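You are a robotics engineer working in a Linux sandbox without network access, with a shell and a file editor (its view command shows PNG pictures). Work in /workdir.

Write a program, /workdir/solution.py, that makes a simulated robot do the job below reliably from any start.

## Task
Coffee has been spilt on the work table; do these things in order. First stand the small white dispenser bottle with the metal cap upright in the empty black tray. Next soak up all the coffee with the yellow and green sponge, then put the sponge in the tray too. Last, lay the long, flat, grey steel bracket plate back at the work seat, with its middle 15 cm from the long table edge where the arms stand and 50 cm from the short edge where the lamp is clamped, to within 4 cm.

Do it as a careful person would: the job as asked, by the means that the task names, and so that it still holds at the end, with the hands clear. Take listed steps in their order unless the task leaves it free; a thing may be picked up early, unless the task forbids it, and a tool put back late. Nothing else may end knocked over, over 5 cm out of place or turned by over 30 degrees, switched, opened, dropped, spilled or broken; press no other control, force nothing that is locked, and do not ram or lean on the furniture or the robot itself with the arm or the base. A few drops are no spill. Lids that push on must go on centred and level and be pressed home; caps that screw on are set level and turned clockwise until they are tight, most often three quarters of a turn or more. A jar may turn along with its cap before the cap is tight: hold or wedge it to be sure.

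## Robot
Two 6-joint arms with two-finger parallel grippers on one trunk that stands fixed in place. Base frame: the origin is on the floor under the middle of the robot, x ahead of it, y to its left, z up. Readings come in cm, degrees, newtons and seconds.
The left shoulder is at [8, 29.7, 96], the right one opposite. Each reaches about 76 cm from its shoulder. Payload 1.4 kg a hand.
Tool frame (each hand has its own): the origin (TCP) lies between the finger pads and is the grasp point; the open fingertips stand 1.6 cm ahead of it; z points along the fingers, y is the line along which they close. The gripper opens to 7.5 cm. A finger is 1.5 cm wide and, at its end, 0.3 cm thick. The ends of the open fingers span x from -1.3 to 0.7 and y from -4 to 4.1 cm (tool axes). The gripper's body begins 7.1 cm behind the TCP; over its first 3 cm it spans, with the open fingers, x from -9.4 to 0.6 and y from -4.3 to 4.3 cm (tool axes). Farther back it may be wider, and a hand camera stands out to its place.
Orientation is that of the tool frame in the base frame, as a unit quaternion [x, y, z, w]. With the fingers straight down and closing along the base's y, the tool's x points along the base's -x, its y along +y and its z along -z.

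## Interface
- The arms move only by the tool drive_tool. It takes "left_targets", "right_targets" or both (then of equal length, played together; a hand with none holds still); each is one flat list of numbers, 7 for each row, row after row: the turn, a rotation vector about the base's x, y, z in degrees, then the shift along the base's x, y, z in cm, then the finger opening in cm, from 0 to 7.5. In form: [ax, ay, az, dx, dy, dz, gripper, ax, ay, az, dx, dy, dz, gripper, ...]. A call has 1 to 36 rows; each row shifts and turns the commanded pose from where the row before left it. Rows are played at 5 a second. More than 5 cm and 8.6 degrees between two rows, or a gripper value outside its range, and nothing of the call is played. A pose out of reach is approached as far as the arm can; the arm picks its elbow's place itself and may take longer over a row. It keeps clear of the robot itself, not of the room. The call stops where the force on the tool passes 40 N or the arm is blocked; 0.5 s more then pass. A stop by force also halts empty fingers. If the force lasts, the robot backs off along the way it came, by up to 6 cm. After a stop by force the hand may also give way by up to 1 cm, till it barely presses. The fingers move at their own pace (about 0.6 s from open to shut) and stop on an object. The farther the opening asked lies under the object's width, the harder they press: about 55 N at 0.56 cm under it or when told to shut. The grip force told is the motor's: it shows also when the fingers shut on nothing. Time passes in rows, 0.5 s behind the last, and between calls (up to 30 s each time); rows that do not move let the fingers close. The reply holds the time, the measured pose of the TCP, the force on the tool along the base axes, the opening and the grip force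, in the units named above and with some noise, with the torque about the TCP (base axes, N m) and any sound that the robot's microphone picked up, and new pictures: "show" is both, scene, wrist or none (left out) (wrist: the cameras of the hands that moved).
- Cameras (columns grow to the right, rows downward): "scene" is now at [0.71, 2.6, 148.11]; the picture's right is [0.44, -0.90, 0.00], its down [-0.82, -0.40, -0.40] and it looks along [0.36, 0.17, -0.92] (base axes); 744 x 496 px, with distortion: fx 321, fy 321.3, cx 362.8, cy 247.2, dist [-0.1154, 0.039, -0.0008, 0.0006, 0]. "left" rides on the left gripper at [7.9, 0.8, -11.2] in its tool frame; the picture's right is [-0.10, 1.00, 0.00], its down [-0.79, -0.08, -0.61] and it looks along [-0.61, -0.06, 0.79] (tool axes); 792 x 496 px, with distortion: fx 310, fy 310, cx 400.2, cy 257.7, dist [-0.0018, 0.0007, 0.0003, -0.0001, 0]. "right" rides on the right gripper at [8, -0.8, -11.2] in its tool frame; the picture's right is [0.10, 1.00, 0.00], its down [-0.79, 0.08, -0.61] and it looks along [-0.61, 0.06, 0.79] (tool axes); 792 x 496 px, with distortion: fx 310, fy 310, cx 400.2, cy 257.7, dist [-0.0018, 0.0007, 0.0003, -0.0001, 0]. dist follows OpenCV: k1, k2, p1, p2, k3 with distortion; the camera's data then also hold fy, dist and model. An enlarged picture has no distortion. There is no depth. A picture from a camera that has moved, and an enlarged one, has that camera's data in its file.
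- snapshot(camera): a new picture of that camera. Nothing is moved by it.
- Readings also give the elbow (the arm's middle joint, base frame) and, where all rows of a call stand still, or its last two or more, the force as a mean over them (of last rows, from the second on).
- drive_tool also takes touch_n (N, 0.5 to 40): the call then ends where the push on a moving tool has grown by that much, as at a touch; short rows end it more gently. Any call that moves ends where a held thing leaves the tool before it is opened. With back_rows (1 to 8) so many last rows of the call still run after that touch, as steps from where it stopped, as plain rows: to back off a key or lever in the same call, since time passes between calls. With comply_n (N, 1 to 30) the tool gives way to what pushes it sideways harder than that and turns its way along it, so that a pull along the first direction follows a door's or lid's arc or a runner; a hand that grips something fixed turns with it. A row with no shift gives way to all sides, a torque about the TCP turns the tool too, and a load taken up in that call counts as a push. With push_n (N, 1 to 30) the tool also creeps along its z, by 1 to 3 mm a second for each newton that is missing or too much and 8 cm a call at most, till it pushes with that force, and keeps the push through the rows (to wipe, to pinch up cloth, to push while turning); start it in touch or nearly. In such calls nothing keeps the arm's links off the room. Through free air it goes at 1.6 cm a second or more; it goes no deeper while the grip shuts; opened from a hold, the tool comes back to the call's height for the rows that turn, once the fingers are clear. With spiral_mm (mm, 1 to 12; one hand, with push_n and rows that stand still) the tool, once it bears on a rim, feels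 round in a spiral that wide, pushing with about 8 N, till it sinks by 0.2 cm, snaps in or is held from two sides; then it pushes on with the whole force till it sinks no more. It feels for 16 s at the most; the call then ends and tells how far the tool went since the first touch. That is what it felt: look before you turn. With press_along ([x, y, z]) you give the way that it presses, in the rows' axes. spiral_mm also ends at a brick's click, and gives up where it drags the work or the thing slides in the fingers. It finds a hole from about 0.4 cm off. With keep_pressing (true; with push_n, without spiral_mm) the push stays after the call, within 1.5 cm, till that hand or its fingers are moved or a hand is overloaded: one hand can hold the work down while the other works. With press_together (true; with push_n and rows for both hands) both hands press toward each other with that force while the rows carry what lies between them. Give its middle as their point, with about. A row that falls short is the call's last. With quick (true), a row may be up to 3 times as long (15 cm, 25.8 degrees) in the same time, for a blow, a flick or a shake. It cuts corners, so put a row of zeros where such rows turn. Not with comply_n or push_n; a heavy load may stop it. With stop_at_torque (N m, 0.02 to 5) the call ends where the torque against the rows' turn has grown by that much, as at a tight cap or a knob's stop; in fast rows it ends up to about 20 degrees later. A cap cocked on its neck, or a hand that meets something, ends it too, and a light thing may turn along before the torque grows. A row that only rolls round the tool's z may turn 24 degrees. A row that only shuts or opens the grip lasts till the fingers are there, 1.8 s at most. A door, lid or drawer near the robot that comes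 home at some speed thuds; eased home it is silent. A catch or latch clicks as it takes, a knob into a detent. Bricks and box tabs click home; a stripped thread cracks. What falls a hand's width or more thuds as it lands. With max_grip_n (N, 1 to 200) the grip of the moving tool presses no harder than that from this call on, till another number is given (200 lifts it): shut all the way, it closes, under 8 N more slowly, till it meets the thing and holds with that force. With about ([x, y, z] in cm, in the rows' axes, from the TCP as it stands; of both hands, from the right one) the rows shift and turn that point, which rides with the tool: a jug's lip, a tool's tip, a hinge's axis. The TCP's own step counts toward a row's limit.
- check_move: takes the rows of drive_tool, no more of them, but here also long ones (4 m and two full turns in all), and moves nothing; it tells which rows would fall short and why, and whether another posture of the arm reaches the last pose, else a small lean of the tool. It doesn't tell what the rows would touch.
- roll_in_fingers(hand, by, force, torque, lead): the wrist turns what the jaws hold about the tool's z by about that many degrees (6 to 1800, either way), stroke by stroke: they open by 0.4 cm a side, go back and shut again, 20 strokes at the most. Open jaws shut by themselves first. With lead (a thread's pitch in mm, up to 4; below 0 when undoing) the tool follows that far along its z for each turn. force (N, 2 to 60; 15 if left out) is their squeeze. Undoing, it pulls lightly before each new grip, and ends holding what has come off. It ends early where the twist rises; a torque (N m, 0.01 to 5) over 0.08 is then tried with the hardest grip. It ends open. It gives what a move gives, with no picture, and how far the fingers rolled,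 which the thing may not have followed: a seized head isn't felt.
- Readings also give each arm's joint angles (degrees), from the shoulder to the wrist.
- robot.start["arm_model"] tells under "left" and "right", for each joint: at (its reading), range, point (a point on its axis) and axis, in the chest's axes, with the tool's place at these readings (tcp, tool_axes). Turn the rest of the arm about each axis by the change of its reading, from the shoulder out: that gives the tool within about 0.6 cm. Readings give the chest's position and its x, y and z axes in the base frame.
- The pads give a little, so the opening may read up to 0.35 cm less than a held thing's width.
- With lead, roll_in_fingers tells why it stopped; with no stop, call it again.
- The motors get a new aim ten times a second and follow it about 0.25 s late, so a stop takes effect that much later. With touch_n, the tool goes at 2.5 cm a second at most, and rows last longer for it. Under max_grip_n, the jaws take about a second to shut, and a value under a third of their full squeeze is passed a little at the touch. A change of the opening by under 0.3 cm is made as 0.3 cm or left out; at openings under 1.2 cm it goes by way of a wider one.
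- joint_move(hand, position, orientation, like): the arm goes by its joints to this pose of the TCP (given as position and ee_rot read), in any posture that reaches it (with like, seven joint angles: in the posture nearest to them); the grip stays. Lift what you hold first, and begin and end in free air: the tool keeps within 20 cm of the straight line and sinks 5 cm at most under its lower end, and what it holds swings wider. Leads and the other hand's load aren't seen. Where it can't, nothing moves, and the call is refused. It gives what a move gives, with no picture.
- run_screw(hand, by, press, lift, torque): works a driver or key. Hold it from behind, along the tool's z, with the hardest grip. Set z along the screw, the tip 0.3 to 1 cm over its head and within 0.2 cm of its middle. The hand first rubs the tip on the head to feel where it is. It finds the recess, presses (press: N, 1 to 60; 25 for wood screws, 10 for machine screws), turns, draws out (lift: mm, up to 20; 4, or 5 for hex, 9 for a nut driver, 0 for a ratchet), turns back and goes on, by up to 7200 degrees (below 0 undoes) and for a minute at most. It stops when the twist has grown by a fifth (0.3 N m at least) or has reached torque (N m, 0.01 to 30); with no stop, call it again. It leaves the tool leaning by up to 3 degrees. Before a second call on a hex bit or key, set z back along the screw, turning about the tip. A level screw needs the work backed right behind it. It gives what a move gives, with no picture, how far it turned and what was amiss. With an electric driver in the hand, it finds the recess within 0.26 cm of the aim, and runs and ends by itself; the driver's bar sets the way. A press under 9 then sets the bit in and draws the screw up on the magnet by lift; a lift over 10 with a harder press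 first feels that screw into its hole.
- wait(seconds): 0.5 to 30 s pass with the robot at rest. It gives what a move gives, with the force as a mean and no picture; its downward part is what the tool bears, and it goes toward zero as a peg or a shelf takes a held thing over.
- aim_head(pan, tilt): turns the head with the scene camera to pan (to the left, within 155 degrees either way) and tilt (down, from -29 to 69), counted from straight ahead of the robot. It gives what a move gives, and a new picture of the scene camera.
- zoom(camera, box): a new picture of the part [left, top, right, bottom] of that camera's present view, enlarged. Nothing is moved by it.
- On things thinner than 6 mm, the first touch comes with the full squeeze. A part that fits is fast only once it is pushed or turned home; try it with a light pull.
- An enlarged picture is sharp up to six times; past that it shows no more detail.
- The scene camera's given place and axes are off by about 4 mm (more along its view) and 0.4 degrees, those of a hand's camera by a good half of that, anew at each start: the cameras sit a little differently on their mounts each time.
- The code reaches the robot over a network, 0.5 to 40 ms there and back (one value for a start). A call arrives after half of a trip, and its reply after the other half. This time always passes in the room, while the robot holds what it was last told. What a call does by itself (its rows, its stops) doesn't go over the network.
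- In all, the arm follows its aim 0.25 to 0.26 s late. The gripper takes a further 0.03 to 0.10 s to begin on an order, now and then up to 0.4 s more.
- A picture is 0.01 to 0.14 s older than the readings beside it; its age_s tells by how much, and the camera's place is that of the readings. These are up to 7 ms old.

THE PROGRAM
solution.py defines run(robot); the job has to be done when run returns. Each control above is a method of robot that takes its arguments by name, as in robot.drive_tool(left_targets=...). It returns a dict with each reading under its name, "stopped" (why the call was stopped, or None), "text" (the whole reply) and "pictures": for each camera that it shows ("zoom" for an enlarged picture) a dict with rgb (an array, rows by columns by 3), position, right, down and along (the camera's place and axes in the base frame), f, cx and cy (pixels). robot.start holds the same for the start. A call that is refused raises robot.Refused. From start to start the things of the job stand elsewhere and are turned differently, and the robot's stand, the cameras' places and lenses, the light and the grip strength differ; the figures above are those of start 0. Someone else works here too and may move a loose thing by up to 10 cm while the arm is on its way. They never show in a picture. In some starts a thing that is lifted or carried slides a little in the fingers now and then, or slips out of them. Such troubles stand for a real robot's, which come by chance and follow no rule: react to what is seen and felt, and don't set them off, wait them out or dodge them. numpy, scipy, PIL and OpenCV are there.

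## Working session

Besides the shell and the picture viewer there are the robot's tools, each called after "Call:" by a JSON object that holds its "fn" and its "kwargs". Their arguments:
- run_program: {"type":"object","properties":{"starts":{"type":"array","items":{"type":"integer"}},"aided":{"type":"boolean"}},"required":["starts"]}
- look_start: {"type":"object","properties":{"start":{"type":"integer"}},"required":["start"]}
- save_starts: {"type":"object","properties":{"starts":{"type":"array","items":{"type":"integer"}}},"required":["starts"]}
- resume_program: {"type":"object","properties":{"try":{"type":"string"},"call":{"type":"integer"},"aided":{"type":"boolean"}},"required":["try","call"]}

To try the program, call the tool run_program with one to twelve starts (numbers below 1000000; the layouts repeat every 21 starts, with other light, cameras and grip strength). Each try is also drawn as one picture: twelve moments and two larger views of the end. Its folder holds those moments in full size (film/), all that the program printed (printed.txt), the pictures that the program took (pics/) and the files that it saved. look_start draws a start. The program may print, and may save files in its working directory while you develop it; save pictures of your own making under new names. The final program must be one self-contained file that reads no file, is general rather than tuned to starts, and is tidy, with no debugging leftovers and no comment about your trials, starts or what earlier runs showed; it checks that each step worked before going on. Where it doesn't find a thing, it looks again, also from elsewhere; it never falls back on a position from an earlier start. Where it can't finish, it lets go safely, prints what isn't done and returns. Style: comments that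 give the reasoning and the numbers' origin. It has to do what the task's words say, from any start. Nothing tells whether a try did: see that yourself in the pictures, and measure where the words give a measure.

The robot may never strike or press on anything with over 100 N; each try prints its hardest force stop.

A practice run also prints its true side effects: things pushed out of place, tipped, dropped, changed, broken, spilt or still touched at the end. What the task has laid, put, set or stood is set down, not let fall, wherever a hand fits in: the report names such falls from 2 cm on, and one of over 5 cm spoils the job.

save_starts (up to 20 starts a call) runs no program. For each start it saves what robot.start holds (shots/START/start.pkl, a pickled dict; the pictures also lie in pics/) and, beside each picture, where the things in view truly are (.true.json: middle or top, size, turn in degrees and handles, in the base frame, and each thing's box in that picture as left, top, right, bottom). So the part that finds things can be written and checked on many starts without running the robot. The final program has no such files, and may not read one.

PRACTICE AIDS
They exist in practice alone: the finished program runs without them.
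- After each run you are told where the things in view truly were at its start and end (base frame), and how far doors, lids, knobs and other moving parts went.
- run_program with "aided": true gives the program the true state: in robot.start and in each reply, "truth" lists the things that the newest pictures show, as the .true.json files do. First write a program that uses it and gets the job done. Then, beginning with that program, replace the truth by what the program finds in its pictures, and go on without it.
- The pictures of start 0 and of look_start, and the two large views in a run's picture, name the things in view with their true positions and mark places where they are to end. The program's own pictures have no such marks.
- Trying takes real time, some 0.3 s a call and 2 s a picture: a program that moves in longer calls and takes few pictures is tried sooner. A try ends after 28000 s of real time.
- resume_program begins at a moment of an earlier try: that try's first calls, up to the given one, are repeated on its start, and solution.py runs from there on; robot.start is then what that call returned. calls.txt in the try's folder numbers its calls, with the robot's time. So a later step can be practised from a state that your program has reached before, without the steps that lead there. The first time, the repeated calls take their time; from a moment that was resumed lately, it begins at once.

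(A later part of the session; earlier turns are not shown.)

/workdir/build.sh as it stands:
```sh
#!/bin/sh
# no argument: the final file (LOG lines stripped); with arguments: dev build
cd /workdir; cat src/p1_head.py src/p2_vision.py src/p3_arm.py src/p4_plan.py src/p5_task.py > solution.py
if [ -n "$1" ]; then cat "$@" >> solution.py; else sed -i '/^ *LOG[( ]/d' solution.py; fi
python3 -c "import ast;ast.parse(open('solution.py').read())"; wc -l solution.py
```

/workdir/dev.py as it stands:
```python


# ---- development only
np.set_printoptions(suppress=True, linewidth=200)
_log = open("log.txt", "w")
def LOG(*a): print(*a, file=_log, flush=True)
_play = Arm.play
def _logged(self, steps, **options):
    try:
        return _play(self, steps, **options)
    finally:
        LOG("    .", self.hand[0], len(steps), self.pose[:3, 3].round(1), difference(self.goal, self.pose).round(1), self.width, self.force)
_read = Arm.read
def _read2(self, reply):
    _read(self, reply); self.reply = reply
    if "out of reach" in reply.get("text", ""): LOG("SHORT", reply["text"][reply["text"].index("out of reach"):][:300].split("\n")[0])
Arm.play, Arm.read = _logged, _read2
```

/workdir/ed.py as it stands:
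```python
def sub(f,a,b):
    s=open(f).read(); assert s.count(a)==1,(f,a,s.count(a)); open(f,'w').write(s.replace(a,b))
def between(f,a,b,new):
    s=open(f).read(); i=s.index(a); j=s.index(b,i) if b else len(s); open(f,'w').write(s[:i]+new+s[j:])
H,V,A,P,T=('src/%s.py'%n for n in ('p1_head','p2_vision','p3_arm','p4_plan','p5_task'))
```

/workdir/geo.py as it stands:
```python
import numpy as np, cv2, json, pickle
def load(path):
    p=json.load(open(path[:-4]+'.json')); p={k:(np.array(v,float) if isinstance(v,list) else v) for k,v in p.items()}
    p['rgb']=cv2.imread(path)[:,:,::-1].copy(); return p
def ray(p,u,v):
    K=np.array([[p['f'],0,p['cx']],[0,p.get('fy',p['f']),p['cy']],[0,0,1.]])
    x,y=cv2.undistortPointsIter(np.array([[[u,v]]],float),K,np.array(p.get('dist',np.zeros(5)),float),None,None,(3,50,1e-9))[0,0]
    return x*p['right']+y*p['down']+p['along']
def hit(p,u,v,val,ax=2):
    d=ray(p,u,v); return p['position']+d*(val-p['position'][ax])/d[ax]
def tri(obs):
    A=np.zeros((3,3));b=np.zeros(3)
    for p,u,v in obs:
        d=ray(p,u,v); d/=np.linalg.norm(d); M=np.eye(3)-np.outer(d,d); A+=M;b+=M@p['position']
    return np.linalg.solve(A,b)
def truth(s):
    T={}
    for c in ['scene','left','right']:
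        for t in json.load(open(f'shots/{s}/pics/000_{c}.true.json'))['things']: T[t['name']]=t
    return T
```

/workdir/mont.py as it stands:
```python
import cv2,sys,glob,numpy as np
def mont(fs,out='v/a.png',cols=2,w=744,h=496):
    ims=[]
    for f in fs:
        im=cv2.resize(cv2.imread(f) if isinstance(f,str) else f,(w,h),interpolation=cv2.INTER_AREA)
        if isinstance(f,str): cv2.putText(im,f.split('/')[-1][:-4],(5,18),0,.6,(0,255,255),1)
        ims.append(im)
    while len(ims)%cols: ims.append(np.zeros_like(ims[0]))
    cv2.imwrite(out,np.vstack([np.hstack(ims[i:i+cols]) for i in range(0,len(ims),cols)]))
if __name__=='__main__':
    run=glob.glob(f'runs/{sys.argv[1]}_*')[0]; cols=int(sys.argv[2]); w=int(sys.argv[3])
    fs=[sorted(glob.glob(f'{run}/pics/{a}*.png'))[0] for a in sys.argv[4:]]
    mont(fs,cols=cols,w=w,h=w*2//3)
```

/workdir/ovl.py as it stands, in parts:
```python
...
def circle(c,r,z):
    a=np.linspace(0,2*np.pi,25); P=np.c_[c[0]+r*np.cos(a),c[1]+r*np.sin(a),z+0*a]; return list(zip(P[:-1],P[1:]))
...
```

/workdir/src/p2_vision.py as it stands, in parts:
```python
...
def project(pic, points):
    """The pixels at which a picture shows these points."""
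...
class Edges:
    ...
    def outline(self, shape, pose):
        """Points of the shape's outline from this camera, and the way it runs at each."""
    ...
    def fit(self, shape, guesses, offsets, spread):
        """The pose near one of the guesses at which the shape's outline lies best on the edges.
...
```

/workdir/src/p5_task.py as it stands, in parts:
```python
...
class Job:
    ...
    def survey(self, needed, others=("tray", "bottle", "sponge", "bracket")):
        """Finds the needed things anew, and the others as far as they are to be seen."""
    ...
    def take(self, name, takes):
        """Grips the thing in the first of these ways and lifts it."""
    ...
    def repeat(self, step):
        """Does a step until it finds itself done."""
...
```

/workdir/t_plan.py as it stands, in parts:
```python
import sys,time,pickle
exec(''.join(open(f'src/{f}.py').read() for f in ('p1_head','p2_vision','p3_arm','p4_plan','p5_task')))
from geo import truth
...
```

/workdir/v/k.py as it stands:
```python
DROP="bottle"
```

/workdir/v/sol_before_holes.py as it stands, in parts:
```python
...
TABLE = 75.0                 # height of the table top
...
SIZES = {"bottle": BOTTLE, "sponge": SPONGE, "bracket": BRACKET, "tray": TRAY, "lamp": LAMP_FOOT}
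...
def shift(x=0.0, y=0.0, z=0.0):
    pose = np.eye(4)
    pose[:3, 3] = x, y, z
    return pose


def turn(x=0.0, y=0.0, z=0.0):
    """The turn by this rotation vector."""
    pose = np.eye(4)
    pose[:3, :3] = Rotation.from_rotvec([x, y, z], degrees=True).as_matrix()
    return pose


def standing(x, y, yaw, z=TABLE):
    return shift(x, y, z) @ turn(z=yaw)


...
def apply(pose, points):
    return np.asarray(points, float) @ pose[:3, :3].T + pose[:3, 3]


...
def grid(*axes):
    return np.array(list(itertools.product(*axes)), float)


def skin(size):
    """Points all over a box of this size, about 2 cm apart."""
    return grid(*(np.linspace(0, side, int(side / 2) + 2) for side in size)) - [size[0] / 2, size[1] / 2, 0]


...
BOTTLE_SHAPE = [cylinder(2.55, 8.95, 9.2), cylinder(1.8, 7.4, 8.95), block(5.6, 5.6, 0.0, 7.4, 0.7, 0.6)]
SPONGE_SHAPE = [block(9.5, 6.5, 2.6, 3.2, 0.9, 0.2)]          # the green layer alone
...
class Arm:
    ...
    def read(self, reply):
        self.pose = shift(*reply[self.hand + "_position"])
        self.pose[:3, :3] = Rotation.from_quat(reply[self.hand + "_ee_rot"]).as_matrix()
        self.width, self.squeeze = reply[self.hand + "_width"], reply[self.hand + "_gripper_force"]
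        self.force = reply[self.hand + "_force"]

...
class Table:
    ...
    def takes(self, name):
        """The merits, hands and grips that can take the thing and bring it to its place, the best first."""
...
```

Call:
{"fn": "run_program", "kwargs": {"starts": [190,191,193,197,200,202,205,206], "aided": true}}

```text
start 190: the program ran to its end; ended at 59 s after 46 calls; force stops 0; side effects: alcohol tipped; alcohol was dropped, not set down; picture: runs/023_start190/film.png
truly, at the start (base frame, cm): alcohol dispenser middle [50.0, -9.2, 79.6], turned 43.0 degrees; parts tray top [51.0, 15.8, 75.4], turned 100.0 degrees; sponge middle [56.6, 38.0, 76.6]; steel bracket middle [30.9, -11.2, 75.1], turned 73.0 degrees; stained table front top [30.0, 12.0, 75.0], turned -90.0 degrees; lamp switch middle [47.5, -28.6, 78.2], turned to 12.0 degrees (shut -12.0, open 12.0); pliers middle [34.9, 42.8, 75.8], turned -178.0 degrees; black parts tray middle [51.0, 15.8, 76.1], turned 100.0 degrees; keyboard flat lead middle [36.7, 54.6, 77.7], turned to -0.1 degrees (shut -25.0, open 150.0); keyboard flat lead end middle [42.0, 56.4, 78.3], turned to -0.0 degrees (shut -25.0, open 150.0)
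truly, at the end (base frame, cm): alcohol dispenser middle [54.0, -4.1, 77.8], turned 27.0 degrees; parts tray top [51.0, 15.9, 75.4], turned 100.0 degrees; sponge middle [56.6, 38.0, 76.6]; steel bracket middle [30.9, -11.2, 75.1], turned 73.0 degrees; stained table front top [30.0, 12.0, 75.0], turned -90.0 degrees; keyboard flat lead middle [36.7, 54.6, 77.7], turned to -0.1 degrees (shut -25.0, open 150.0); keyboard flat lead end middle [42.0, 56.4, 78.3], turned to -0.0 degrees (shut -25.0, open 150.0); big flat screwdriver middle [36.3, 71.0, 77.0], turned 65.0 degrees; laptop top case middle [37.1, 69.0, 75.6], turned -90.0 degrees; new laptop keyboard middle [40.2, 69.3, 75.6], turned -90.0 degrees; silicone repair mat middle [45.7, 68.3, 75.4], turned -90.0 degrees; steel pry tool middle [50.4, 65.6, 75.4], turned -92.0 degrees; pliers middle [34.9, 42.8, 75.8], turned -178.0 degrees; black plastic strip middle [52.2, 71.8, 75.7], turned -106.0 degrees; tweezers arm middle [57.0, 60.4, 76.1], turned to -0.0 degrees (shut 0.0, open 3.0); steel tweezers middle [57.0, 59.9, 75.6], turned -94.0 degrees
truly, parts that move: lamp switch turns from -12 (shut) to 12 (open) degrees: 12 at the start, 12 to 12 on the way, 12 at the end; keyboard flat lead turns from -25 (shut) to 150 (open) degrees: -0.1 at the start, -0.1 to -0.1 on the way, -0.1 at the end; keyboard flat lead end turns from -25 (shut) to 150 (open) degrees: -0 at the start, -0 to -0 on the way, -0 at the end; tweezers arm turns from 0 (shut) to 3 (open) degrees: -0 at the start, -0 to -0 on the way, -0 at the end; kitchen scale tare button slides from 0 (shut) to 2 (open) mm: -0 at the start, -0 to -0 on the way, -0 at the end
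bottle -2.0 [{'centre': [54.0, -4.1, 77.8], 'yaw': 27.0, 'tilt': 90, 'foot_top_z': [75.0, 80.6]}]

start 191: the program crashed; ended at 85 s after 81 calls; force stops 0; side effects: none; picture: runs/023_start191/film.png
truly, at the start (base frame, cm): alcohol dispenser middle [55.2, -21.6, 79.6], turned -63.0 degrees; parts tray top [52.6, -1.6, 75.4], turned 180.0 degrees; sponge middle [51.4, 20.8, 76.6]; steel bracket middle [34.1, -16.6, 75.1], turned 104.0 degrees; stained table front top [30.0, 12.0, 75.0], turned -90.0 degrees; black parts tray middle [52.6, -1.6, 76.1], turned 180.0 degrees; lamp switch middle [47.5, -28.6, 78.2], turned to 12.0 degrees (shut -12.0, open 12.0); pliers middle [34.9, 42.8, 75.8], turned -178.0 degrees; insulating tape middle [75.3, 17.0, 75.9], turned -90.0 degrees
truly, at the end (base frame, cm): alcohol dispenser middle [57.7, -3.4, 80.0], turned 7.0 degrees; parts tray top [52.6, -1.6, 75.4], turned 180.0 degrees; sponge middle [51.4, 20.8, 76.6]; steel bracket middle [34.1, -16.6, 75.1], turned 104.0 degrees; stained table front top [30.0, 12.0, 75.0], turned -90.0 degrees; keyboard flat lead middle [36.7, 54.6, 77.7], turned to -0.1 degrees (shut -25.0, open 150.0); keyboard flat lead end middle [42.0, 56.4, 78.3], turned to -0.0 degrees (shut -25.0, open 150.0); big flat screwdriver middle [36.3, 71.0, 77.0], turned 65.0 degrees; laptop top case middle [37.1, 69.0, 75.6], turned -90.0 degrees; new laptop keyboard middle [40.2, 69.3, 75.6], turned -90.0 degrees; silicone repair mat middle [45.7, 68.3, 75.4], turned -90.0 degrees; steel pry tool middle [50.4, 65.6, 75.4], turned -92.0 degrees; pliers middle [34.9, 42.8, 75.8], turned -178.0 degrees; black plastic strip middle [52.2, 71.8, 75.7], turned -106.0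 degrees; tweezers arm middle [57.0, 60.4, 76.1], turned to -0.0 degrees (shut 0.0, open 3.0); steel tweezers middle [57.0, 59.9, 75.6], turned -94.0 degrees
truly, parts that move: lamp switch turns from -12 (shut) to 12 (open) degrees: 12 at the start, 12 to 12 on the way, 12 at the end; tweezers arm turns from 0 (shut) to 3 (open) degrees: -0 at the start, -0 to -0 on the way, -0 at the end; keyboard flat lead end turns from -25 (shut) to 150 (open) degrees: -0 at the start, -0 to -0 on the way, -0 at the end; keyboard flat lead turns from -25 (shut) to 150 (open) degrees: -0.1 at the start, -0.1 to -0.1 on the way, -0.1 at the end
Traceback (most recent call last):
  File "solution.py", line 1482, in run
    r = robot.zoom(camera="scene", box=[int(v) for v in (lambda uv: [*uv.min(0), *uv.max(0)])(project(view.pic, last[:3, 3] + grid([-14, 14], [-14, 14], [-4, 3])))])
                                                                                                                ^^^^
UnboundLocalError: cannot access local variable 'last' where it is not associated with a value

start 193: the program ran to its end; ended at 56 s after 47 calls; force stops 0; side effects: alcohol tipped; picture: runs/023_start193/film.png
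truly, at the start (base frame, cm): alcohol dispenser middle [54.6, -15.0, 79.6], turned -48.0 degrees; parts tray top [52.8, 4.5, 75.4], turned 85.0 degrees; sponge middle [41.6, 28.2, 76.6]; steel bracket middle [33.8, -9.2, 75.1], turned 15.0 degrees; stained table front top [35.0, 12.0, 75.0], turned -90.0 degrees; black parts tray middle [52.8, 4.5, 76.1], turned 85.0 degrees; pliers middle [39.9, 42.8, 75.8], turned -178.0 degrees; lamp switch middle [52.5, -28.6, 78.2], turned to 12.0 degrees (shut -12.0, open 12.0); insulating tape middle [71.7, 17.0, 75.9], turned -90.0 degrees; keyboard flat lead middle [41.7, 54.6, 77.7], turned to -0.1 degrees (shut -25.0, open 150.0); keyboard flat lead end middle [47.0, 56.4, 78.3], turned to -0.0 degrees (shut -25.0, open 150.0); torch middle [73.7, 5.0, 77.2], turned -90.0 degrees
truly, at the end (base frame, cm): alcohol dispenser middle [55.3, -0.7, 78.2], turned 1.0 degrees; parts tray top [52.8, 4.5, 75.4], turned 85.0 degrees; sponge middle [41.6, 28.2, 76.6]; steel bracket middle [33.8, -9.2, 75.1], turned 15.0 degrees; stained table front top [35.0, 12.0, 75.0], turned -90.0 degrees; keyboard flat lead middle [41.7, 54.6, 77.7], turned to -0.1 degrees (shut -25.0, open 150.0); big flat screwdriver middle [41.3, 71.0, 77.0], turned 65.0 degrees; keyboard flat lead end middle [47.0, 56.4, 78.3], turned to -0.0 degrees (shut -25.0, open 150.0); laptop top case middle [42.1, 69.0, 75.6], turned -90.0 degrees; new laptop keyboard middle [45.2, 69.3, 75.6], turned -90.0 degrees; pliers middle [39.9, 42.8, 75.8], turned -178.0 degrees; silicone repair mat middle [50.7, 68.3, 75.4], turned -90.0 degrees; steel pry tool middle [55.4, 65.6, 75.4], turned -92.0 degrees; black plastic strip middle [57.2, 71.8, 75.7], turned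 -106.0 degrees; plastic chip middle [59.5, 66.6, 75.3], turned -82.0 degrees; tweezers arm middle [62.0, 60.4, 76.1], turned to -0.0 degrees (shut 0.0, open 3.0)
truly, parts that move: lamp switch turns from -12 (shut) to 12 (open) degrees: 12 at the start, 12 to 12 on the way, 12 at the end; keyboard flat lead turns from -25 (shut) to 150 (open) degrees: -0.1 at the start, -0.1 to -0.1 on the way, -0.1 at the end; keyboard flat lead end turns from -25 (shut) to 150 (open) degrees: -0 at the start, -0 to -0 on the way, -0 at the end; tweezers arm turns from 0 (shut) to 3 (open) degrees: -0 at the start, -0 to -0 on the way, -0 at the end
bottle 1.9 [{'centre': [55.3, -0.7, 78.2], 'yaw': 1.0, 'tilt': 90, 'foot_top_z': [75.4, 81.0]}]

start 197: the program crashed; ended at 87 s after 86 calls; force stops 0; side effects: none; picture: runs/023_start197/film.png
truly, at the start (base frame, cm): alcohol dispenser middle [55.7, -11.8, 79.6], turned 86.0 degrees; parts tray top [50.4, 10.8, 75.4], turned 103.0 degrees; sponge middle [41.2, 32.9, 76.6]; steel bracket middle [28.8, -14.4, 75.1], turned -31.0 degrees; stained table front top [30.0, 12.0, 75.0], turned -90.0 degrees; pliers middle [34.9, 42.8, 75.8], turned -178.0 degrees; black parts tray middle [50.4, 10.8, 76.1], turned 103.0 degrees; lamp switch middle [47.5, -28.5, 78.2], turned to 12.0 degrees (shut -12.0, open 12.0); keyboard flat lead middle [36.7, 54.7, 77.7], turned to -0.1 degrees (shut -25.0, open 150.0); keyboard flat lead end middle [42.0, 56.5, 78.3], turned to -0.0 degrees (shut -25.0, open 150.0); insulating tape middle [70.0, 23.6, 75.9], turned -90.0 degrees; small screwdriver middle [61.1, 55.5, 76.7], turned 84.0 degrees; torch middle [72.0, 11.6, 77.2], turned -90.0 degrees; tweezers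 arm middle [57.0, 60.4, 76.1], turned to -0.0 degrees (shut 0.0, open 3.0); steel tweezers middle [57.0, 59.9, 75.6], turned -94.0 degrees
truly, at the end (base frame, cm): alcohol dispenser middle [48.4, 3.9, 80.0], turned 104.0 degrees; parts tray top [50.4, 10.8, 75.4], turned 103.0 degrees; sponge middle [41.2, 32.9, 76.6]; steel bracket middle [28.8, -14.4, 75.1], turned -31.0 degrees; stained table front top [30.0, 12.0, 75.0], turned -90.0 degrees; keyboard flat lead middle [36.7, 54.7, 77.7], turned to -0.1 degrees (shut -25.0, open 150.0); keyboard flat lead end middle [42.0, 56.5, 78.3], turned to -0.0 degrees (shut -25.0, open 150.0); big flat screwdriver middle [36.3, 71.0, 77.0], turned 65.0 degrees; laptop top case middle [37.1, 69.0, 75.6], turned -90.0 degrees; new laptop keyboard middle [40.2, 69.3, 75.6], turned -90.0 degrees; silicone repair mat middle [45.7, 68.3, 75.4], turned -90.0 degrees; steel pry tool middle [50.4, 65.6, 75.4], turned -92.0 degrees; pliers middle [34.9, 42.8, 75.8], turned -178.0 degrees; black plastic strip middle [52.2, 71.9, 75.7], turned -106.0 degrees; plastic chip middle [54.4, 66.6, 75.3], turned -82.0 degrees; tweezers arm middle [57.0, 60.4, 76.1], turned to -0.0 degrees (shut 0.0, open 3.0)
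truly, parts that move: lamp switch turns from -12 (shut) to 12 (open) degrees: 12 at the start, 12 to 12 on the way, 12 at the end; keyboard flat lead turns from -25 (shut) to 150 (open) degrees: -0.1 at the start, -0.1 to -0.1 on the way, -0.1 at the end; keyboard flat lead end turns from -25 (shut) to 150 (open) degrees: -0 at the start, -0 to -0 on the way, -0 at the end; tweezers arm turns from 0 (shut) to 3 (open) degrees: -0 at the start, -0 to -0 on the way, -0 at the end
Traceback (most recent call last):
  File "solution.py", line 1482, in run
    r = robot.zoom(camera="scene", box=[int(v) for v in (lambda uv: [*uv.min(0), *uv.max(0)])(project(view.pic, last[:3, 3] + grid([-14, 14], [-14, 14], [-4, 3])))])
                                                                                                                ^^^^
UnboundLocalError: cannot access local variable 'last' where it is not associated with a value

start 200: the program ran to its end; ended at 64 s after 55 calls; force stops 0; side effects: none; picture: runs/023_start200/film.png
truly, at the start (base frame, cm): alcohol dispenser middle [62.9, -16.0, 79.6], turned -73.0 degrees; parts tray top [57.8, 12.1, 75.4], turned 76.0 degrees; sponge middle [62.0, 34.2, 76.6]; steel bracket middle [47.6, -7.9, 75.1], turned -74.0 degrees; stained table front top [35.0, 12.0, 75.0], turned -90.0 degrees; pliers middle [39.9, 42.8, 75.8], turned -178.0 degrees; lamp switch middle [52.5, -28.5, 78.2], turned to 12.0 degrees (shut -12.0, open 12.0); black parts tray middle [57.8, 12.1, 76.1], turned 76.0 degrees; keyboard flat lead middle [41.7, 54.7, 77.7], turned to -0.1 degrees (shut -25.0, open 150.0); keyboard flat lead end middle [47.0, 56.5, 78.3], turned to -0.0 degrees (shut -25.0, open 150.0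); insulating tape middle [75.0, 23.7, 75.9], turned -90.0 degrees; small screwdriver middle [66.1, 55.5, 76.7], turned 84.0 degrees
truly, at the end (base frame, cm): alcohol dispenser middle [55.7, 3.4, 81.1], turned -65.0 degrees; parts tray top [57.8, 12.1, 75.4], turned 76.0 degrees; sponge middle [62.0, 34.2, 76.6]; steel bracket middle [47.6, -7.9, 75.1], turned -74.0 degrees; stained table front top [35.0, 12.0, 75.0], turned -90.0 degrees; keyboard flat lead middle [41.7, 54.7, 77.7], turned to -0.1 degrees (shut -25.0, open 150.0); big flat screwdriver middle [41.3, 71.0, 77.0], turned 65.0 degrees; keyboard flat lead end middle [47.0, 56.5, 78.3], turned to -0.0 degrees (shut -25.0, open 150.0); laptop top case middle [42.1, 69.0, 75.6], turned -90.0 degrees; new laptop keyboard middle [45.2, 69.3, 75.6], turned -90.0 degrees; pliers middle [39.9, 42.8, 75.8], turned -178.0 degrees; silicone repair mat middle [50.7, 68.3, 75.4], turned -90.0 degrees; steel pry tool middle [55.4, 65.6, 75.4], turned -92.0 degrees; black plastic strip middle [57.2, 71.9, 75.7], turned -106.0 degrees; plastic chip middle [59.4, 66.6, 75.3], turned -82.0 degrees; tweezers arm middle [62.0, 60.4, 76.1], turned to -0.0 degrees (shut 0.0, open 3.0)
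truly, parts that move: lamp switch turns from -12 (shut) to 12 (open) degrees: 12 at the start, 12 to 12 on the way, 12 at the end; keyboard flat lead turns from -25 (shut) to 150 (open) degrees: -0.1 at the start, -0.1 to -0.1 on the way, -0.1 at the end; keyboard flat lead end turns from -25 (shut) to 150 (open) degrees: -0 at the start, -0 to -0 on the way, -0 at the end; tweezers arm turns from 0 (shut) to 3 (open) degrees: -0 at the start, -0 to -0 on the way, -0 at the end
bottle -0.1 [{'centre': [55.7, 3.4, 81.1], 'yaw': -65.0, 'tilt': 21, 'foot_top_z': [75.4, 86.8]}]

start 202: the program crashed; ended at 76 s after 70 calls; force stops 0; side effects: none; picture: runs/023_start202/film.png
truly, at the start (base frame, cm): alcohol dispenser middle [47.5, -6.4, 79.6], turned -119.0 degrees; parts tray top [49.7, 12.6, 75.4], turned 92.0 degrees; sponge middle [57.4, 32.4, 76.6]; steel bracket middle [28.3, -3.2, 75.1], turned 107.0 degrees; stained table front top [30.0, 12.0, 75.0], turned -90.0 degrees; pliers middle [34.9, 42.8, 75.8], turned -178.0 degrees; lamp switch middle [47.5, -28.6, 78.2], turned to 12.0 degrees (shut -12.0, open 12.0); black parts tray middle [49.7, 12.6, 76.1], turned 92.0 degrees; keyboard flat lead middle [36.7, 54.6, 77.7], turned to -0.1 degrees (shut -25.0, open 150.0); keyboard flat lead end middle [42.0, 56.4, 78.3], turned to -0.0 degrees (shut -25.0, open 150.0); insulating tape middle [70.0, 25.7, 75.9], turned -90.0 degrees; small screwdriver middle [61.1, 55.5, 76.7], turned 84.0 degrees; tweezers arm middle [57.0, 60.4, 76.1], turned to -0.0 degrees (shut 0.0, open 3.0); steel tweezers middle [57.0, 59.9, 75.6], turned -94.0 degrees; steel pry tool middle [50.4, 65.6, 75.4], turned -92.0 degrees; torch middle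 [72.0, 13.7, 77.2], turned -90.0 degrees
truly, at the end (base frame, cm): alcohol dispenser middle [50.8, 7.2, 80.0], turned -176.0 degrees; parts tray top [49.7, 12.6, 75.4], turned 92.0 degrees; sponge middle [57.4, 32.4, 76.6]; steel bracket middle [28.3, -3.2, 75.1], turned 107.0 degrees; stained table front top [30.0, 12.0, 75.0], turned -90.0 degrees; keyboard flat lead middle [36.7, 54.6, 77.7], turned to -0.1 degrees (shut -25.0, open 150.0); keyboard flat lead end middle [42.0, 56.4, 78.3], turned to -0.0 degrees (shut -25.0, open 150.0); big flat screwdriver middle [36.3, 71.0, 77.0], turned 65.0 degrees; laptop top case middle [37.1, 69.0, 75.6], turned -90.0 degrees; new laptop keyboard middle [40.2, 69.3, 75.6], turned -90.0 degrees; silicone repair mat middle [45.7, 68.3, 75.4], turned -90.0 degrees; steel pry tool middle [50.4, 65.6, 75.4], turned -92.0 degrees; pliers middle [34.9, 42.8, 75.8], turned -178.0 degrees; black plastic strip middle [52.2, 71.8, 75.7], turned -106.0 degrees; plastic chip middle [54.5, 66.6, 75.3], turned -82.0 degrees; tweezers arm middle [57.0, 60.4, 76.1], turned to -0.0 degrees (shut 0.0, open 3.0)
truly, parts that move: lamp switch turns from -12 (shut) to 12 (open) degrees: 12 at the start, 12 to 12 on the way, 12 at the end; keyboard flat lead turns from -25 (shut) to 150 (open) degrees: -0.1 at the start, -0.1 to -0.1 on the way, -0.1 at the end; keyboard flat lead end turns from -25 (shut) to 150 (open) degrees: -0 at the start, -0 to -0 on the way, -0 at the end; tweezers arm turns from 0 (shut) to 3 (open) degrees: -0 at the start, -0 to -0 on the way, -0 at the end
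Traceback (most recent call last):
  File "solution.py", line 1482, in run
    r = robot.zoom(camera="scene", box=[int(v) for v in (lambda uv: [*uv.min(0), *uv.max(0)])(project(view.pic, last[:3, 3] + grid([-14, 14], [-14, 14], [-4, 3])))])
                                                                                                                ^^^^
UnboundLocalError: cannot access local variable 'last' where it is not associated with a value

start 205: the program crashed; ended at 77 s after 75 calls; force stops 0; side effects: none; picture: runs/023_start205/film.png
truly, at the start (base frame, cm): alcohol dispenser middle [39.9, -14.1, 79.6], turned 167.0 degrees; parts tray top [53.4, 4.0, 75.4], turned -90.0 degrees; sponge middle [33.8, 30.9, 76.6]; steel bracket middle [29.1, -26.0, 75.1], turned 35.0 degrees; stained table front top [25.0, 12.0, 75.0], turned -90.0 degrees; pliers middle [29.9, 42.8, 75.8], turned -178.0 degrees; lamp switch middle [42.5, -28.6, 78.2], turned to 12.0 degrees (shut -12.0, open 12.0); black parts tray middle [53.4, 4.0, 76.1], turned -90.0 degrees; insulating tape middle [68.4, 17.0, 75.9], turned -90.0 degrees; keyboard flat lead end middle [37.0, 56.4, 78.3], turned to -0.0 degrees (shut -25.0, open 150.0); torch middle [70.4, 5.0, 77.2], turned -90.0 degrees; small screwdriver middle [56.1, 55.5, 76.7], turned 84.0 degrees
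truly, at the end (base frame, cm): alcohol dispenser middle [48.7, -2.7, 80.0], turned -167.0 degrees; parts tray top [52.7, 3.7, 75.4], turned -91.0 degrees; sponge middle [33.8, 30.9, 76.6]; steel bracket middle [29.1, -26.0, 75.1], turned 35.0 degrees; stained table front top [25.0, 12.0, 75.0], turned -90.0 degrees; keyboard flat lead end middle [37.0, 56.4, 78.3], turned to -0.0 degrees (shut -25.0, open 150.0); keyboard flat lead middle [31.7, 54.6, 77.7], turned to -0.1 degrees (shut -25.0, open 150.0); big flat screwdriver middle [31.3, 71.0, 77.0], turned 65.0 degrees; new laptop keyboard middle [35.2, 69.3, 75.6], turned -90.0 degrees; laptop top case middle [32.1, 69.0, 75.6], turned -90.0 degrees; silicone repair mat middle [40.7, 68.3, 75.4], turned -90.0 degrees; steel pry tool middle [45.4, 65.6, 75.4], turned -92.0 degrees; black plastic strip middle [47.2, 71.8, 75.7], turned -106.0 degrees; plastic chip middle [49.5, 66.6, 75.3], turned -82.0 degrees; tweezers arm middle [52.0, 60.4, 76.1], turned to -0.0 degrees (shut 0.0, open 3.0); steel tweezers middle [52.0, 59.9, 75.6], turned -94.0 degrees
truly, parts that move: lamp switch turns from -12 (shut) to 12 (open) degrees: 12 at the start, 12 to 12 on the way, 12 at the end; keyboard flat lead end turns from -25 (shut) to 150 (open) degrees: -0 at the start, -0 to -0 on the way, -0 at the end; tweezers arm turns from 0 (shut) to 3 (open) degrees: -0 at the start, -0 to -0 on the way, -0 at the end; keyboard flat lead turns from -25 (shut) to 150 (open) degrees: -0.1 at the start, -0.1 to -0.1 on the way, -0.1 at the end
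Traceback (most recent call last):
  File "solution.py", line 1482, in run
    r = robot.zoom(camera="scene", box=[int(v) for v in (lambda uv: [*uv.min(0), *uv.max(0)])(project(view.pic, last[:3, 3] + grid([-14, 14], [-14, 14], [-4, 3])))])
                                                                                                                ^^^^
UnboundLocalError: cannot access local variable 'last' where it is not associated with a value

start 206: the program crashed; ended at 26 s after 21 calls; force stops 0; side effects: none; picture: runs/023_start206/film.png
truly, at the start (base frame, cm): alcohol dispenser middle [51.8, -10.1, 79.6], turned -178.0 degrees; parts tray top [52.0, 7.3, 75.4], turned 171.0 degrees; sponge middle [41.1, 32.1, 76.6]; steel bracket middle [27.7, -0.5, 75.1], turned -38.0 degrees; stained table front top [30.0, 17.0, 75.0], turned -90.0 degrees; lamp switch middle [47.5, -23.6, 78.2], turned to 12.0 degrees (shut -12.0, open 12.0); pliers middle [34.9, 47.8, 75.8], turned -178.0 degrees; black parts tray middle [52.0, 7.3, 76.1], turned 171.0 degrees; keyboard flat lead middle [36.7, 59.6, 77.7], turned to -0.1 degrees (shut -25.0, open 150.0); keyboard flat lead end middle [42.0, 61.4, 78.3], turned to -0.0 degrees (shut -25.0, open 150.0)
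truly, at the end (base frame, cm): alcohol dispenser middle [56.5, -16.5, 79.6], turned -176.0 degrees; parts tray top [52.0, 7.3, 75.4], turned 171.0 degrees; sponge middle [41.1, 32.1, 76.6]; steel bracket middle [27.7, -0.5, 75.1], turned -38.0 degrees; stained table front top [30.0, 17.0, 75.0], turned -90.0 degrees; lamp switch middle [47.5, -23.6, 78.2], turned to 12.0 degrees (shut -12.0, open 12.0); keyboard flat lead middle [36.7, 59.6, 77.7], turned to -0.1 degrees (shut -25.0, open 150.0); keyboard flat lead end middle [42.0, 61.4, 78.3], turned to -0.0 degrees (shut -25.0, open 150.0); black parts tray middle [52.0, 7.3, 76.1], turned 171.0 degrees; big flat screwdriver middle [36.3, 76.0, 77.0], turned 65.0 degrees; pliers middle [34.9, 47.8, 75.8], turned -178.0 degrees; laptop top case middle [37.1, 74.0, 75.6], turned -90.0 degrees; new laptop keyboard middle [40.2, 74.3, 75.6], turned -90.0 degrees; steel pry tool middle [50.4, 70.6, 75.4], turned -92.0 degrees; silicone repair mat middle [45.7, 73.3, 75.4], turned -90.0 degrees; tweezers arm middle [57.1, 65.4, 76.1], turned to -0.0 degrees (shut 0.0, open 3.0)
truly, parts that move: lamp switch turns from -12 (shut) to 12 (open) degrees: 12 at the start, 12 to 12 on the way, 12 at the end; keyboard flat lead turns from -25 (shut) to 150 (open) degrees: -0.1 at the start, -0.1 to -0.1 on the way, -0.1 at the end; keyboard flat lead end turns from -25 (shut) to 150 (open) degrees: -0 at the start, -0 to -0 on the way, -0 at the end; tweezers arm turns from 0 (shut) to 3 (open) degrees: -0 at the start, -0 to -0 on the way, -0 at the end
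Traceback (most recent call last):
  File "solution.py", line 1456, in run
    job.survey([name, "tray"]); job.take(name, job.table.takes(name))
                                ~~~~~~~~^^^^^^^^^^^^^^^^^^^^^^^^^^^^^
  File "solution.py", line 1205, in take
    pose = self.close_in(arm, name, grip)
  File "solution.py", line 1179, in close_in
    pose, _ = go(self.table.things[name], HOVER, 2.5)
              ~~^^^^^^^^^^^^^^^^^^^^^^^^^^^^^^^^^^^^^
  File "solution.py", line 1172, in go
    raise Upset("the %s is no longer where it was" % name)
<run_path>.Upset: the bottle is no longer where it was
```

```bash
cd /workdir; python3 - <<'EOF'
import glob
from mont import mont
last=lambda d:sorted(glob.glob(d+'/pics/*_zoom.png'),key=lambda f:int(f.split('/')[-1].split('_')[0]))[-1]
fs=[last('runs/023_start%d'%s) for s in (190,193,200)]
print(fs, sorted(glob.glob('runs/022_start179/pics/05*'))[:30:2])
mont(fs,cols=3,w=560,h=380)
EOF
```

```text
['runs/023_start190/pics/053_zoom.png', 'runs/023_start193/pics/053_zoom.png', 'runs/023_start200/pics/063_zoom.png'] ['runs/022_start179/pics/058_zoom.json', 'runs/022_start179/pics/059_zoom.json']
```

View /workdir/v/a.png

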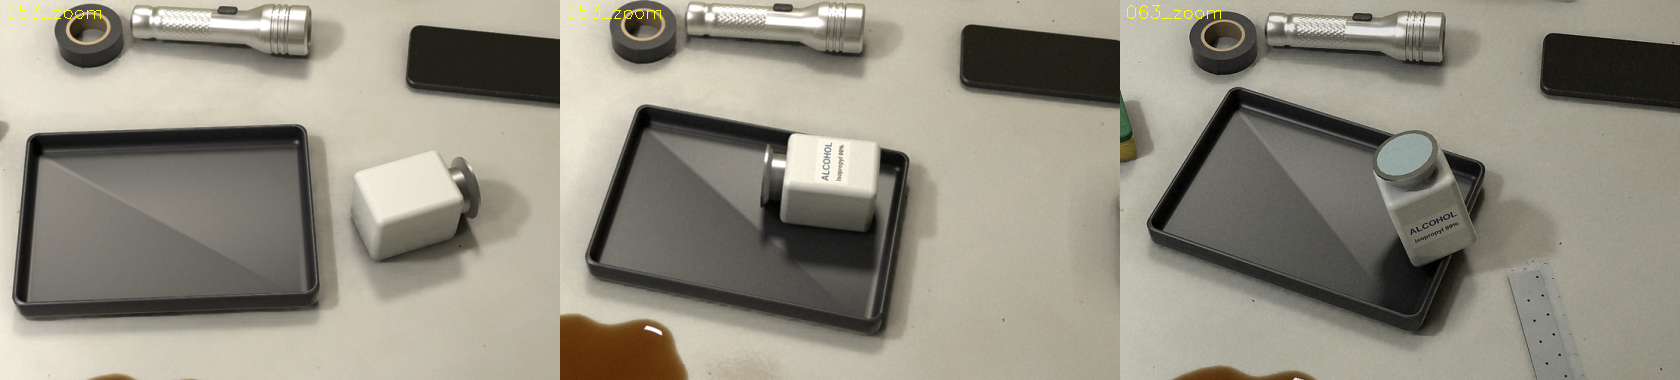

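```bash
cd /workdir && python3 - <<'EOF'
from ed import *
sub('drop.py','''    job.survey([name, "tray"]); job.take(name, job.table.takes(name))
''','''    def get():
        job.survey([name, "tray"]); job.take(name, job.table.takes(name)); return True
    job.repeat(get); last = job.table.things[name]
''')
EOF
echo 'DROP="sponge"' > v/k.py; ./build.sh dev.py drop.py v/k.py
```

```text
1489 solution.py
```

Call:
{"fn": "run_program", "kwargs": {"starts": [190,193,200,207], "aided": true}}

```text
start 190: the program ran to its end; ended at 57 s after 55 calls; force stops 0; side effects: none; picture: runs/024_start190/film.png
truly, at the start (base frame, cm): alcohol dispenser middle [50.0, -9.2, 79.6], turned 43.0 degrees; parts tray top [51.0, 15.8, 75.4], turned 100.0 degrees; sponge middle [56.6, 38.0, 76.6]; steel bracket middle [30.9, -11.2, 75.1], turned 73.0 degrees; stained table front top [30.0, 12.0, 75.0], turned -90.0 degrees; lamp switch middle [47.5, -28.6, 78.2], turned to 12.0 degrees (shut -12.0, open 12.0); pliers middle [34.9, 42.8, 75.8], turned -178.0 degrees; black parts tray middle [51.0, 15.8, 76.1], turned 100.0 degrees; keyboard flat lead middle [36.7, 54.6, 77.7], turned to -0.1 degrees (shut -25.0, open 150.0); keyboard flat lead end middle [42.0, 56.4, 78.3], turned to -0.0 degrees (shut -25.0, open 150.0)
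truly, at the end (base frame, cm): alcohol dispenser middle [50.0, -9.2, 79.6], turned 43.0 degrees; parts tray top [51.0, 15.8, 75.4], turned 100.0 degrees; sponge middle [55.0, 31.5, 78.0]; steel bracket middle [30.9, -11.2, 75.1], turned 73.0 degrees; stained table front top [30.0, 12.0, 75.0], turned -90.0 degrees; keyboard flat lead middle [36.7, 54.6, 77.7], turned to -0.1 degrees (shut -25.0, open 150.0); keyboard flat lead end middle [42.0, 56.4, 78.3], turned to -0.0 degrees (shut -25.0, open 150.0); big flat screwdriver middle [36.3, 71.0, 77.0], turned 65.0 degrees; laptop top case middle [37.1, 69.0, 75.6], turned -90.0 degrees; new laptop keyboard middle [40.2, 69.3, 75.6], turned -90.0 degrees; silicone repair mat middle [45.7, 68.3, 75.4], turned -90.0 degrees; steel pry tool middle [50.4, 65.6, 75.4], turned -92.0 degrees; pliers middle [34.9, 42.8, 75.8], turned -178.0 degrees; black plastic strip middle [52.2, 71.8, 75.7], turned -106.0 degrees; tweezers arm middle [57.0, 60.4, 76.1], turned to -0.0 degrees (shut 0.0, open 3.0); steel tweezers middle [57.0, 59.9, 75.6], turned -94.0 degrees
truly, parts that move: lamp switch turns from -12 (shut) to 12 (open) degrees: 12 at the start, 12 to 12 on the way, 12 at the end; keyboard flat lead turns from -25 (shut) to 150 (open) degrees: -0.1 at the start, -0.1 to -0.1 on the way, -0.1 at the end; keyboard flat lead end turns from -25 (shut) to 150 (open) degrees: -0 at the start, -0 to -0 on the way, -0 at the end; tweezers arm turns from 0 (shut) to 3 (open) degrees: -0 at the start, -0 to -0 on the way, -0 at the end
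sponge -2.0 [{'centre': [55.0, 31.5, 78.0], 'corners': [[60.3, 32.7, 76.5], [55.5, 37.0, 77.5], [49.8, 30.3, 79.4], [54.6, 26.0, 78.4]], 'top_z': 80.9}]

start 193: the program ran to its end; ended at 58 s after 53 calls; force stops 0; side effects: none; picture: runs/024_start193/film.png
truly, at the start (base frame, cm): alcohol dispenser middle [54.6, -15.0, 79.6], turned -48.0 degrees; parts tray top [52.8, 4.5, 75.4], turned 85.0 degrees; sponge middle [41.6, 28.2, 76.6]; steel bracket middle [33.8, -9.2, 75.1], turned 15.0 degrees; stained table front top [35.0, 12.0, 75.0], turned -90.0 degrees; black parts tray middle [52.8, 4.5, 76.1], turned 85.0 degrees; pliers middle [39.9, 42.8, 75.8], turned -178.0 degrees; lamp switch middle [52.5, -28.6, 78.2], turned to 12.0 degrees (shut -12.0, open 12.0); insulating tape middle [71.7, 17.0, 75.9], turned -90.0 degrees; keyboard flat lead middle [41.7, 54.6, 77.7], turned to -0.1 degrees (shut -25.0, open 150.0); keyboard flat lead end middle [47.0, 56.4, 78.3], turned to -0.0 degrees (shut -25.0, open 150.0); torch middle [73.7, 5.0, 77.2], turned -90.0 degrees
truly, at the end (base frame, cm): alcohol dispenser middle [54.6, -15.0, 79.6], turned -48.0 degrees; parts tray top [52.8, 4.5, 75.4], turned 85.0 degrees; sponge middle [48.9, 12.8, 78.0]; steel bracket middle [33.8, -9.2, 75.1], turned 15.0 degrees; stained table front top [35.0, 12.0, 75.0], turned -90.0 degrees; keyboard flat lead middle [41.7, 54.6, 77.7], turned to -0.1 degrees (shut -25.0, open 150.0); big flat screwdriver middle [41.3, 71.0, 77.0], turned 65.0 degrees; keyboard flat lead end middle [47.0, 56.4, 78.3], turned to -0.0 degrees (shut -25.0, open 150.0); laptop top case middle [42.1, 69.0, 75.6], turned -90.0 degrees; new laptop keyboard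 middle [45.2, 69.3, 75.6], turned -90.0 degrees; pliers middle [39.9, 42.8, 75.8], turned -178.0 degrees; silicone repair mat middle [50.7, 68.3, 75.4], turned -90.0 degrees; steel pry tool middle [55.4, 65.6, 75.4], turned -92.0 degrees; black plastic strip middle [57.2, 71.8, 75.7], turned -106.0 degrees; plastic chip middle [59.5, 66.6, 75.3], turned -82.0 degrees; tweezers arm middle [62.0, 60.4, 76.1], turned to -0.0 degrees (shut 0.0, open 3.0)
truly, parts that move: lamp switch turns from -12 (shut) to 12 (open) degrees: 12 at the start, 12 to 12 on the way, 12 at the end; keyboard flat lead turns from -25 (shut) to 150 (open) degrees: -0.1 at the start, -0.1 to -0.1 on the way, -0.1 at the end; keyboard flat lead end turns from -25 (shut) to 150 (open) degrees: -0 at the start, -0 to -0 on the way, -0 at the end; tweezers arm turns from 0 (shut) to 3 (open) degrees: -0 at the start, -0 to -0 on the way, -0 at the end
sponge 1.9 [{'centre': [48.9, 12.8, 78.0], 'corners': [[53.5, 9.8, 78.1], [53.6, 15.7, 78.2], [44.3, 15.9, 77.9], [44.2, 9.9, 77.8]], 'top_z': 80.6}]

start 200: the program ran to its end; ended at 65 s after 65 calls; force stops 0; side effects: none; picture: runs/024_start200/film.png
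truly, at the start (base frame, cm): alcohol dispenser middle [62.9, -16.0, 79.6], turned -73.0 degrees; parts tray top [57.8, 12.1, 75.4], turned 76.0 degrees; sponge middle [62.0, 34.2, 76.6]; steel bracket middle [47.6, -7.9, 75.1], turned -74.0 degrees; stained table front top [35.0, 12.0, 75.0], turned -90.0 degrees; pliers middle [39.9, 42.8, 75.8], turned -178.0 degrees; lamp switch middle [52.5, -28.5, 78.2], turned to 12.0 degrees (shut -12.0, open 12.0); black parts tray middle [57.8, 12.1, 76.1], turned 76.0 degrees; keyboard flat lead middle [41.7, 54.7, 77.7], turned to -0.1 degrees (shut -25.0, open 150.0); keyboard flat lead end middle [47.0, 56.5, 78.3], turned to -0.0 degrees (shut -25.0, open 150.0); insulating tape middle [75.0, 23.7, 75.9], turned -90.0 degrees; small screwdriver middle [66.1, 55.5, 76.7], turned 84.0 degrees
truly, at the end (base frame, cm): alcohol dispenser middle [62.9, -16.0, 79.6], turned -73.0 degrees; parts tray top [57.8, 12.1, 75.4], turned 76.0 degrees; sponge middle [56.8, 18.8, 77.0]; steel bracket middle [47.6, -7.9, 75.1], turned -74.0 degrees; stained table front top [35.0, 12.0, 75.0], turned -90.0 degrees; keyboard flat lead middle [41.7, 54.7, 77.7], turned to -0.1 degrees (shut -25.0, open 150.0); big flat screwdriver middle [41.3, 71.0, 77.0], turned 65.0 degrees; keyboard flat lead end middle [47.0, 56.5, 78.3], turned to -0.0 degrees (shut -25.0, open 150.0); laptop top case middle [42.1, 69.0, 75.6], turned -90.0 degrees; new laptop keyboard middle [45.2, 69.3, 75.6], turned -90.0 degrees; pliers middle [39.9, 42.8, 75.8], turned -178.0 degrees; silicone repair mat middle [50.7, 68.3, 75.4], turned -90.0 degrees; steel pry tool middle [55.4, 65.6, 75.4], turned -92.0 degrees; black plastic strip middle [57.2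, 71.9, 75.7], turned -106.0 degrees; plastic chip middle [59.4, 66.6, 75.3], turned -82.0 degrees; tweezers arm middle [62.0, 60.4, 76.1], turned to -0.0 degrees (shut 0.0, open 3.0)
truly, parts that move: lamp switch turns from -12 (shut) to 12 (open) degrees: 12 at the start, 12 to 12 on the way, 12 at the end; keyboard flat lead turns from -25 (shut) to 150 (open) degrees: -0.1 at the start, -0.1 to -0.1 on the way, -0.1 at the end; keyboard flat lead end turns from -25 (shut) to 150 (open) degrees: -0 at the start, -0 to -0 on the way, -0 at the end; tweezers arm turns from 0 (shut) to 3 (open) degrees: -0 at the start, -0 to -0 on the way, -0 at the end
sponge -0.1 [{'centre': [56.8, 18.8, 77.0], 'corners': [[62.1, 17.9, 77.1], [55.6, 24.0, 78.3], [51.5, 19.6, 75.7], [58.1, 13.5, 75.7]], 'top_z': 78.6}]

start 207: the program ran to its end; ended at 59 s after 51 calls; force stops 0; side effects: none; picture: runs/024_start207/film.png
truly, at the start (base frame, cm): alcohol dispenser middle [39.0, -1.0, 79.6], turned 175.0 degrees; parts tray top [51.7, 15.1, 75.4], turned -168.0 degrees; sponge middle [49.4, 36.7, 76.6]; steel bracket middle [25.4, 1.0, 75.1], turned -132.0 degrees; stained table front top [30.0, 17.0, 75.0], turned -90.0 degrees; lamp switch middle [47.5, -23.6, 78.2], turned to 12.0 degrees (shut -12.0, open 12.0); pliers middle [34.9, 47.8, 75.8], turned -178.0 degrees; black parts tray middle [51.7, 15.1, 76.1], turned -168.0 degrees; keyboard flat lead middle [36.7, 59.6, 77.7], turned to -0.1 degrees (shut -25.0, open 150.0); keyboard flat lead end middle [42.0, 61.4, 78.3], turned to -0.0 degrees (shut -25.0, open 150.0)
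truly, at the end (base frame, cm): alcohol dispenser middle [39.0, -1.0, 79.6], turned 175.0 degrees; parts tray top [51.7, 15.1, 75.4], turned -168.0 degrees; sponge middle [48.8, 26.0, 77.9]; steel bracket middle [25.4, 1.0, 75.1], turned -132.0 degrees; stained table front top [30.0, 17.0, 75.0], turned -90.0 degrees; keyboard flat lead middle [36.7, 59.6, 77.7], turned to -0.1 degrees (shut -25.0, open 150.0); keyboard flat lead end middle [42.0, 61.4, 78.3], turned to -0.0 degrees (shut -25.0, open 150.0); big flat screwdriver middle [36.3, 76.0, 77.0], turned 65.0 degrees; pliers middle [34.9, 47.8, 75.8], turned -178.0 degrees; laptop top case middle [37.1, 74.0, 75.6], turned -90.0 degrees; new laptop keyboard middle [40.2, 74.3, 75.6], turned -90.0 degrees; steel pry tool middle [50.4, 70.6, 75.4], turned -92.0 degrees; silicone repair mat middle [45.7, 73.3, 75.4], turned -90.0 degrees; tweezers arm middle [57.1, 65.4, 76.1], turned to -0.0 degrees (shut 0.0, open 3.0); steel tweezers middle [57.0, 64.9, 75.6], turned -94.0 degrees; black plastic strip middle [52.2, 76.8, 75.7], turned -106.0 degrees
truly, parts that move: lamp switch turns from -12 (shut) to 12 (open) degrees: 12 at the start, 12 to 12 on the way, 12 at the end; keyboard flat lead turns from -25 (shut) to 150 (open) degrees: -0.1 at the start, -0.1 to -0.1 on the way, -0.1 at the end; keyboard flat lead end turns from -25 (shut) to 150 (open) degrees: -0 at the start, -0 to -0 on the way, -0 at the end; tweezers arm turns from 0 (shut) to 3 (open) degrees: -0 at the start, -0 to -0 on the way, -0 at the end
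sponge -0.9 [{'centre': [48.8, 26.0, 77.9], 'corners': [[53.8, 28.1, 78.9], [45.1, 30.1, 77.5], [43.8, 23.8, 76.9], [52.4, 21.8, 78.3]], 'top_z': 80.8}]
```

```bash
cd /workdir && cat > t_tum.py <<'EOF'
import glob,pickle,time,sys
exec(''.join(open(f'src/{f}.py').read() for f in ('p1_head','p2_vision')))
from geo import load
from mont import mont
np.set_printoptions(suppress=True)
def zooms(d): return sorted(glob.glob(d+'/pics/*_zoom.png'),key=lambda f:int(f.split('/')[-1].split('_')[0]))
ims=[]
def rest(pose,size): return shift(z=TABLE+0.2-apply(pose,skin(size))[:,2].min())@pose
for d in ['runs/023_start190','runs/023_start193','runs/023_start200','runs/024_start190','runs/024_start193','runs/024_start207','runs/024_start200']:
    name,last,things,tr,area=pickle.load(open(d+'/state.pkl','rb')); pic=load(zooms(d)[-1]); size=SIZES[name]
    t=[t for t in tr if t['name']==('alcohol dispenser' if name=='bottle' else 'sponge')][0]
    if '024_start200' in d: last=shift(*t['centre'])
    shape,edges={"bottle": (BOTTLE_SHAPE, faint_edges),"sponge": (SPONGE_SHAPE, strong_edges)}[name]
    E=edges(pic); st=np.arange(-10,10.1,.5); t0=time.time()
    mid=shift(z=-size[2]/2)
    G=[standing(*last[:2,3],y) for y in range(0,180 if name=='sponge' else 90,6)]
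    P0,q0=E.fit(shape,G,grid(st,st,[0]),np.array([.3,.3,4,.5,.5,.2]))
    turns=[turn(z=h)@turn(y=19)@turn(z=y) for h,y in grid(range(0,360,45),range(0,180 if name=='sponge' else 90,15))]
    if name=='bottle': turns+=[turn(z=h)@turn(y=y) for h,y in grid(range(0,360,10),[76,90,104])]
    G=[rest(shift(*last[:2,3])@T@mid,size) for T in turns]
    P,q=E.fit(shape,G,grid(st,st,[0]),np.array([5,5,5,.5,.5,.3]))
    c=apply(P,[0,0,size[2]/2])
    print(d[5:],name,'level',round(q0,2),'tumbled',round(q,2),'err',(c-t['centre']).round(1),'tilt',round(np.degrees(np.arccos(P[2,2]))),'low',round(apply(P,skin(size))[:,2].min(),1),round(time.time()-t0))
    im=pic['rgb'][:,:,::-1].copy()
    for u,v in project(pic,apply(P,E.outline(shape,P)[0])): cv2.circle(im,(int(u+.5),int(v+.5)),1,(0,0,255),-1)
    u,v=project(pic,c).astype(int); im=cv2.copyMakeBorder(im,150,150,150,150,0); ims.append(im[v+30:v+270,u+30:u+270])
mont(ims,cols=4,w=360,h=360)
EOF
python3 t_tum.py
```

```text
023_start190 bottle level 0.27 tumbled 0.6 err [-0.4 -0.3  0.4] tilt 88 low 75.1 4
023_start193 bottle level 0.41 tumbled 0.7 err [-0.3  0.2  0.1] tilt 91 low 75.3 4
023_start200 bottle level 0.36 tumbled 0.77 err [ 0.  -0.3 -0.3] tilt 17 low 75.2 4
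024_start190 sponge level 0.42 tumbled 0.93 err [-0.6 -0.5  0.6] tilt 21 low 75.1 2
024_start193 sponge level 0.59 tumbled 0.88 err [-0.1  0.2  0.3] tilt 18 low 75.3 2
024_start207 sponge level 0.42 tumbled 0.97 err [-1.2  0.1  0. ] tilt 20 low 74.7 2
024_start200 sponge level 0.93 tumbled 0.67 err [-1.2 -0.9  1.5] tilt 12 low 75.9 2
```

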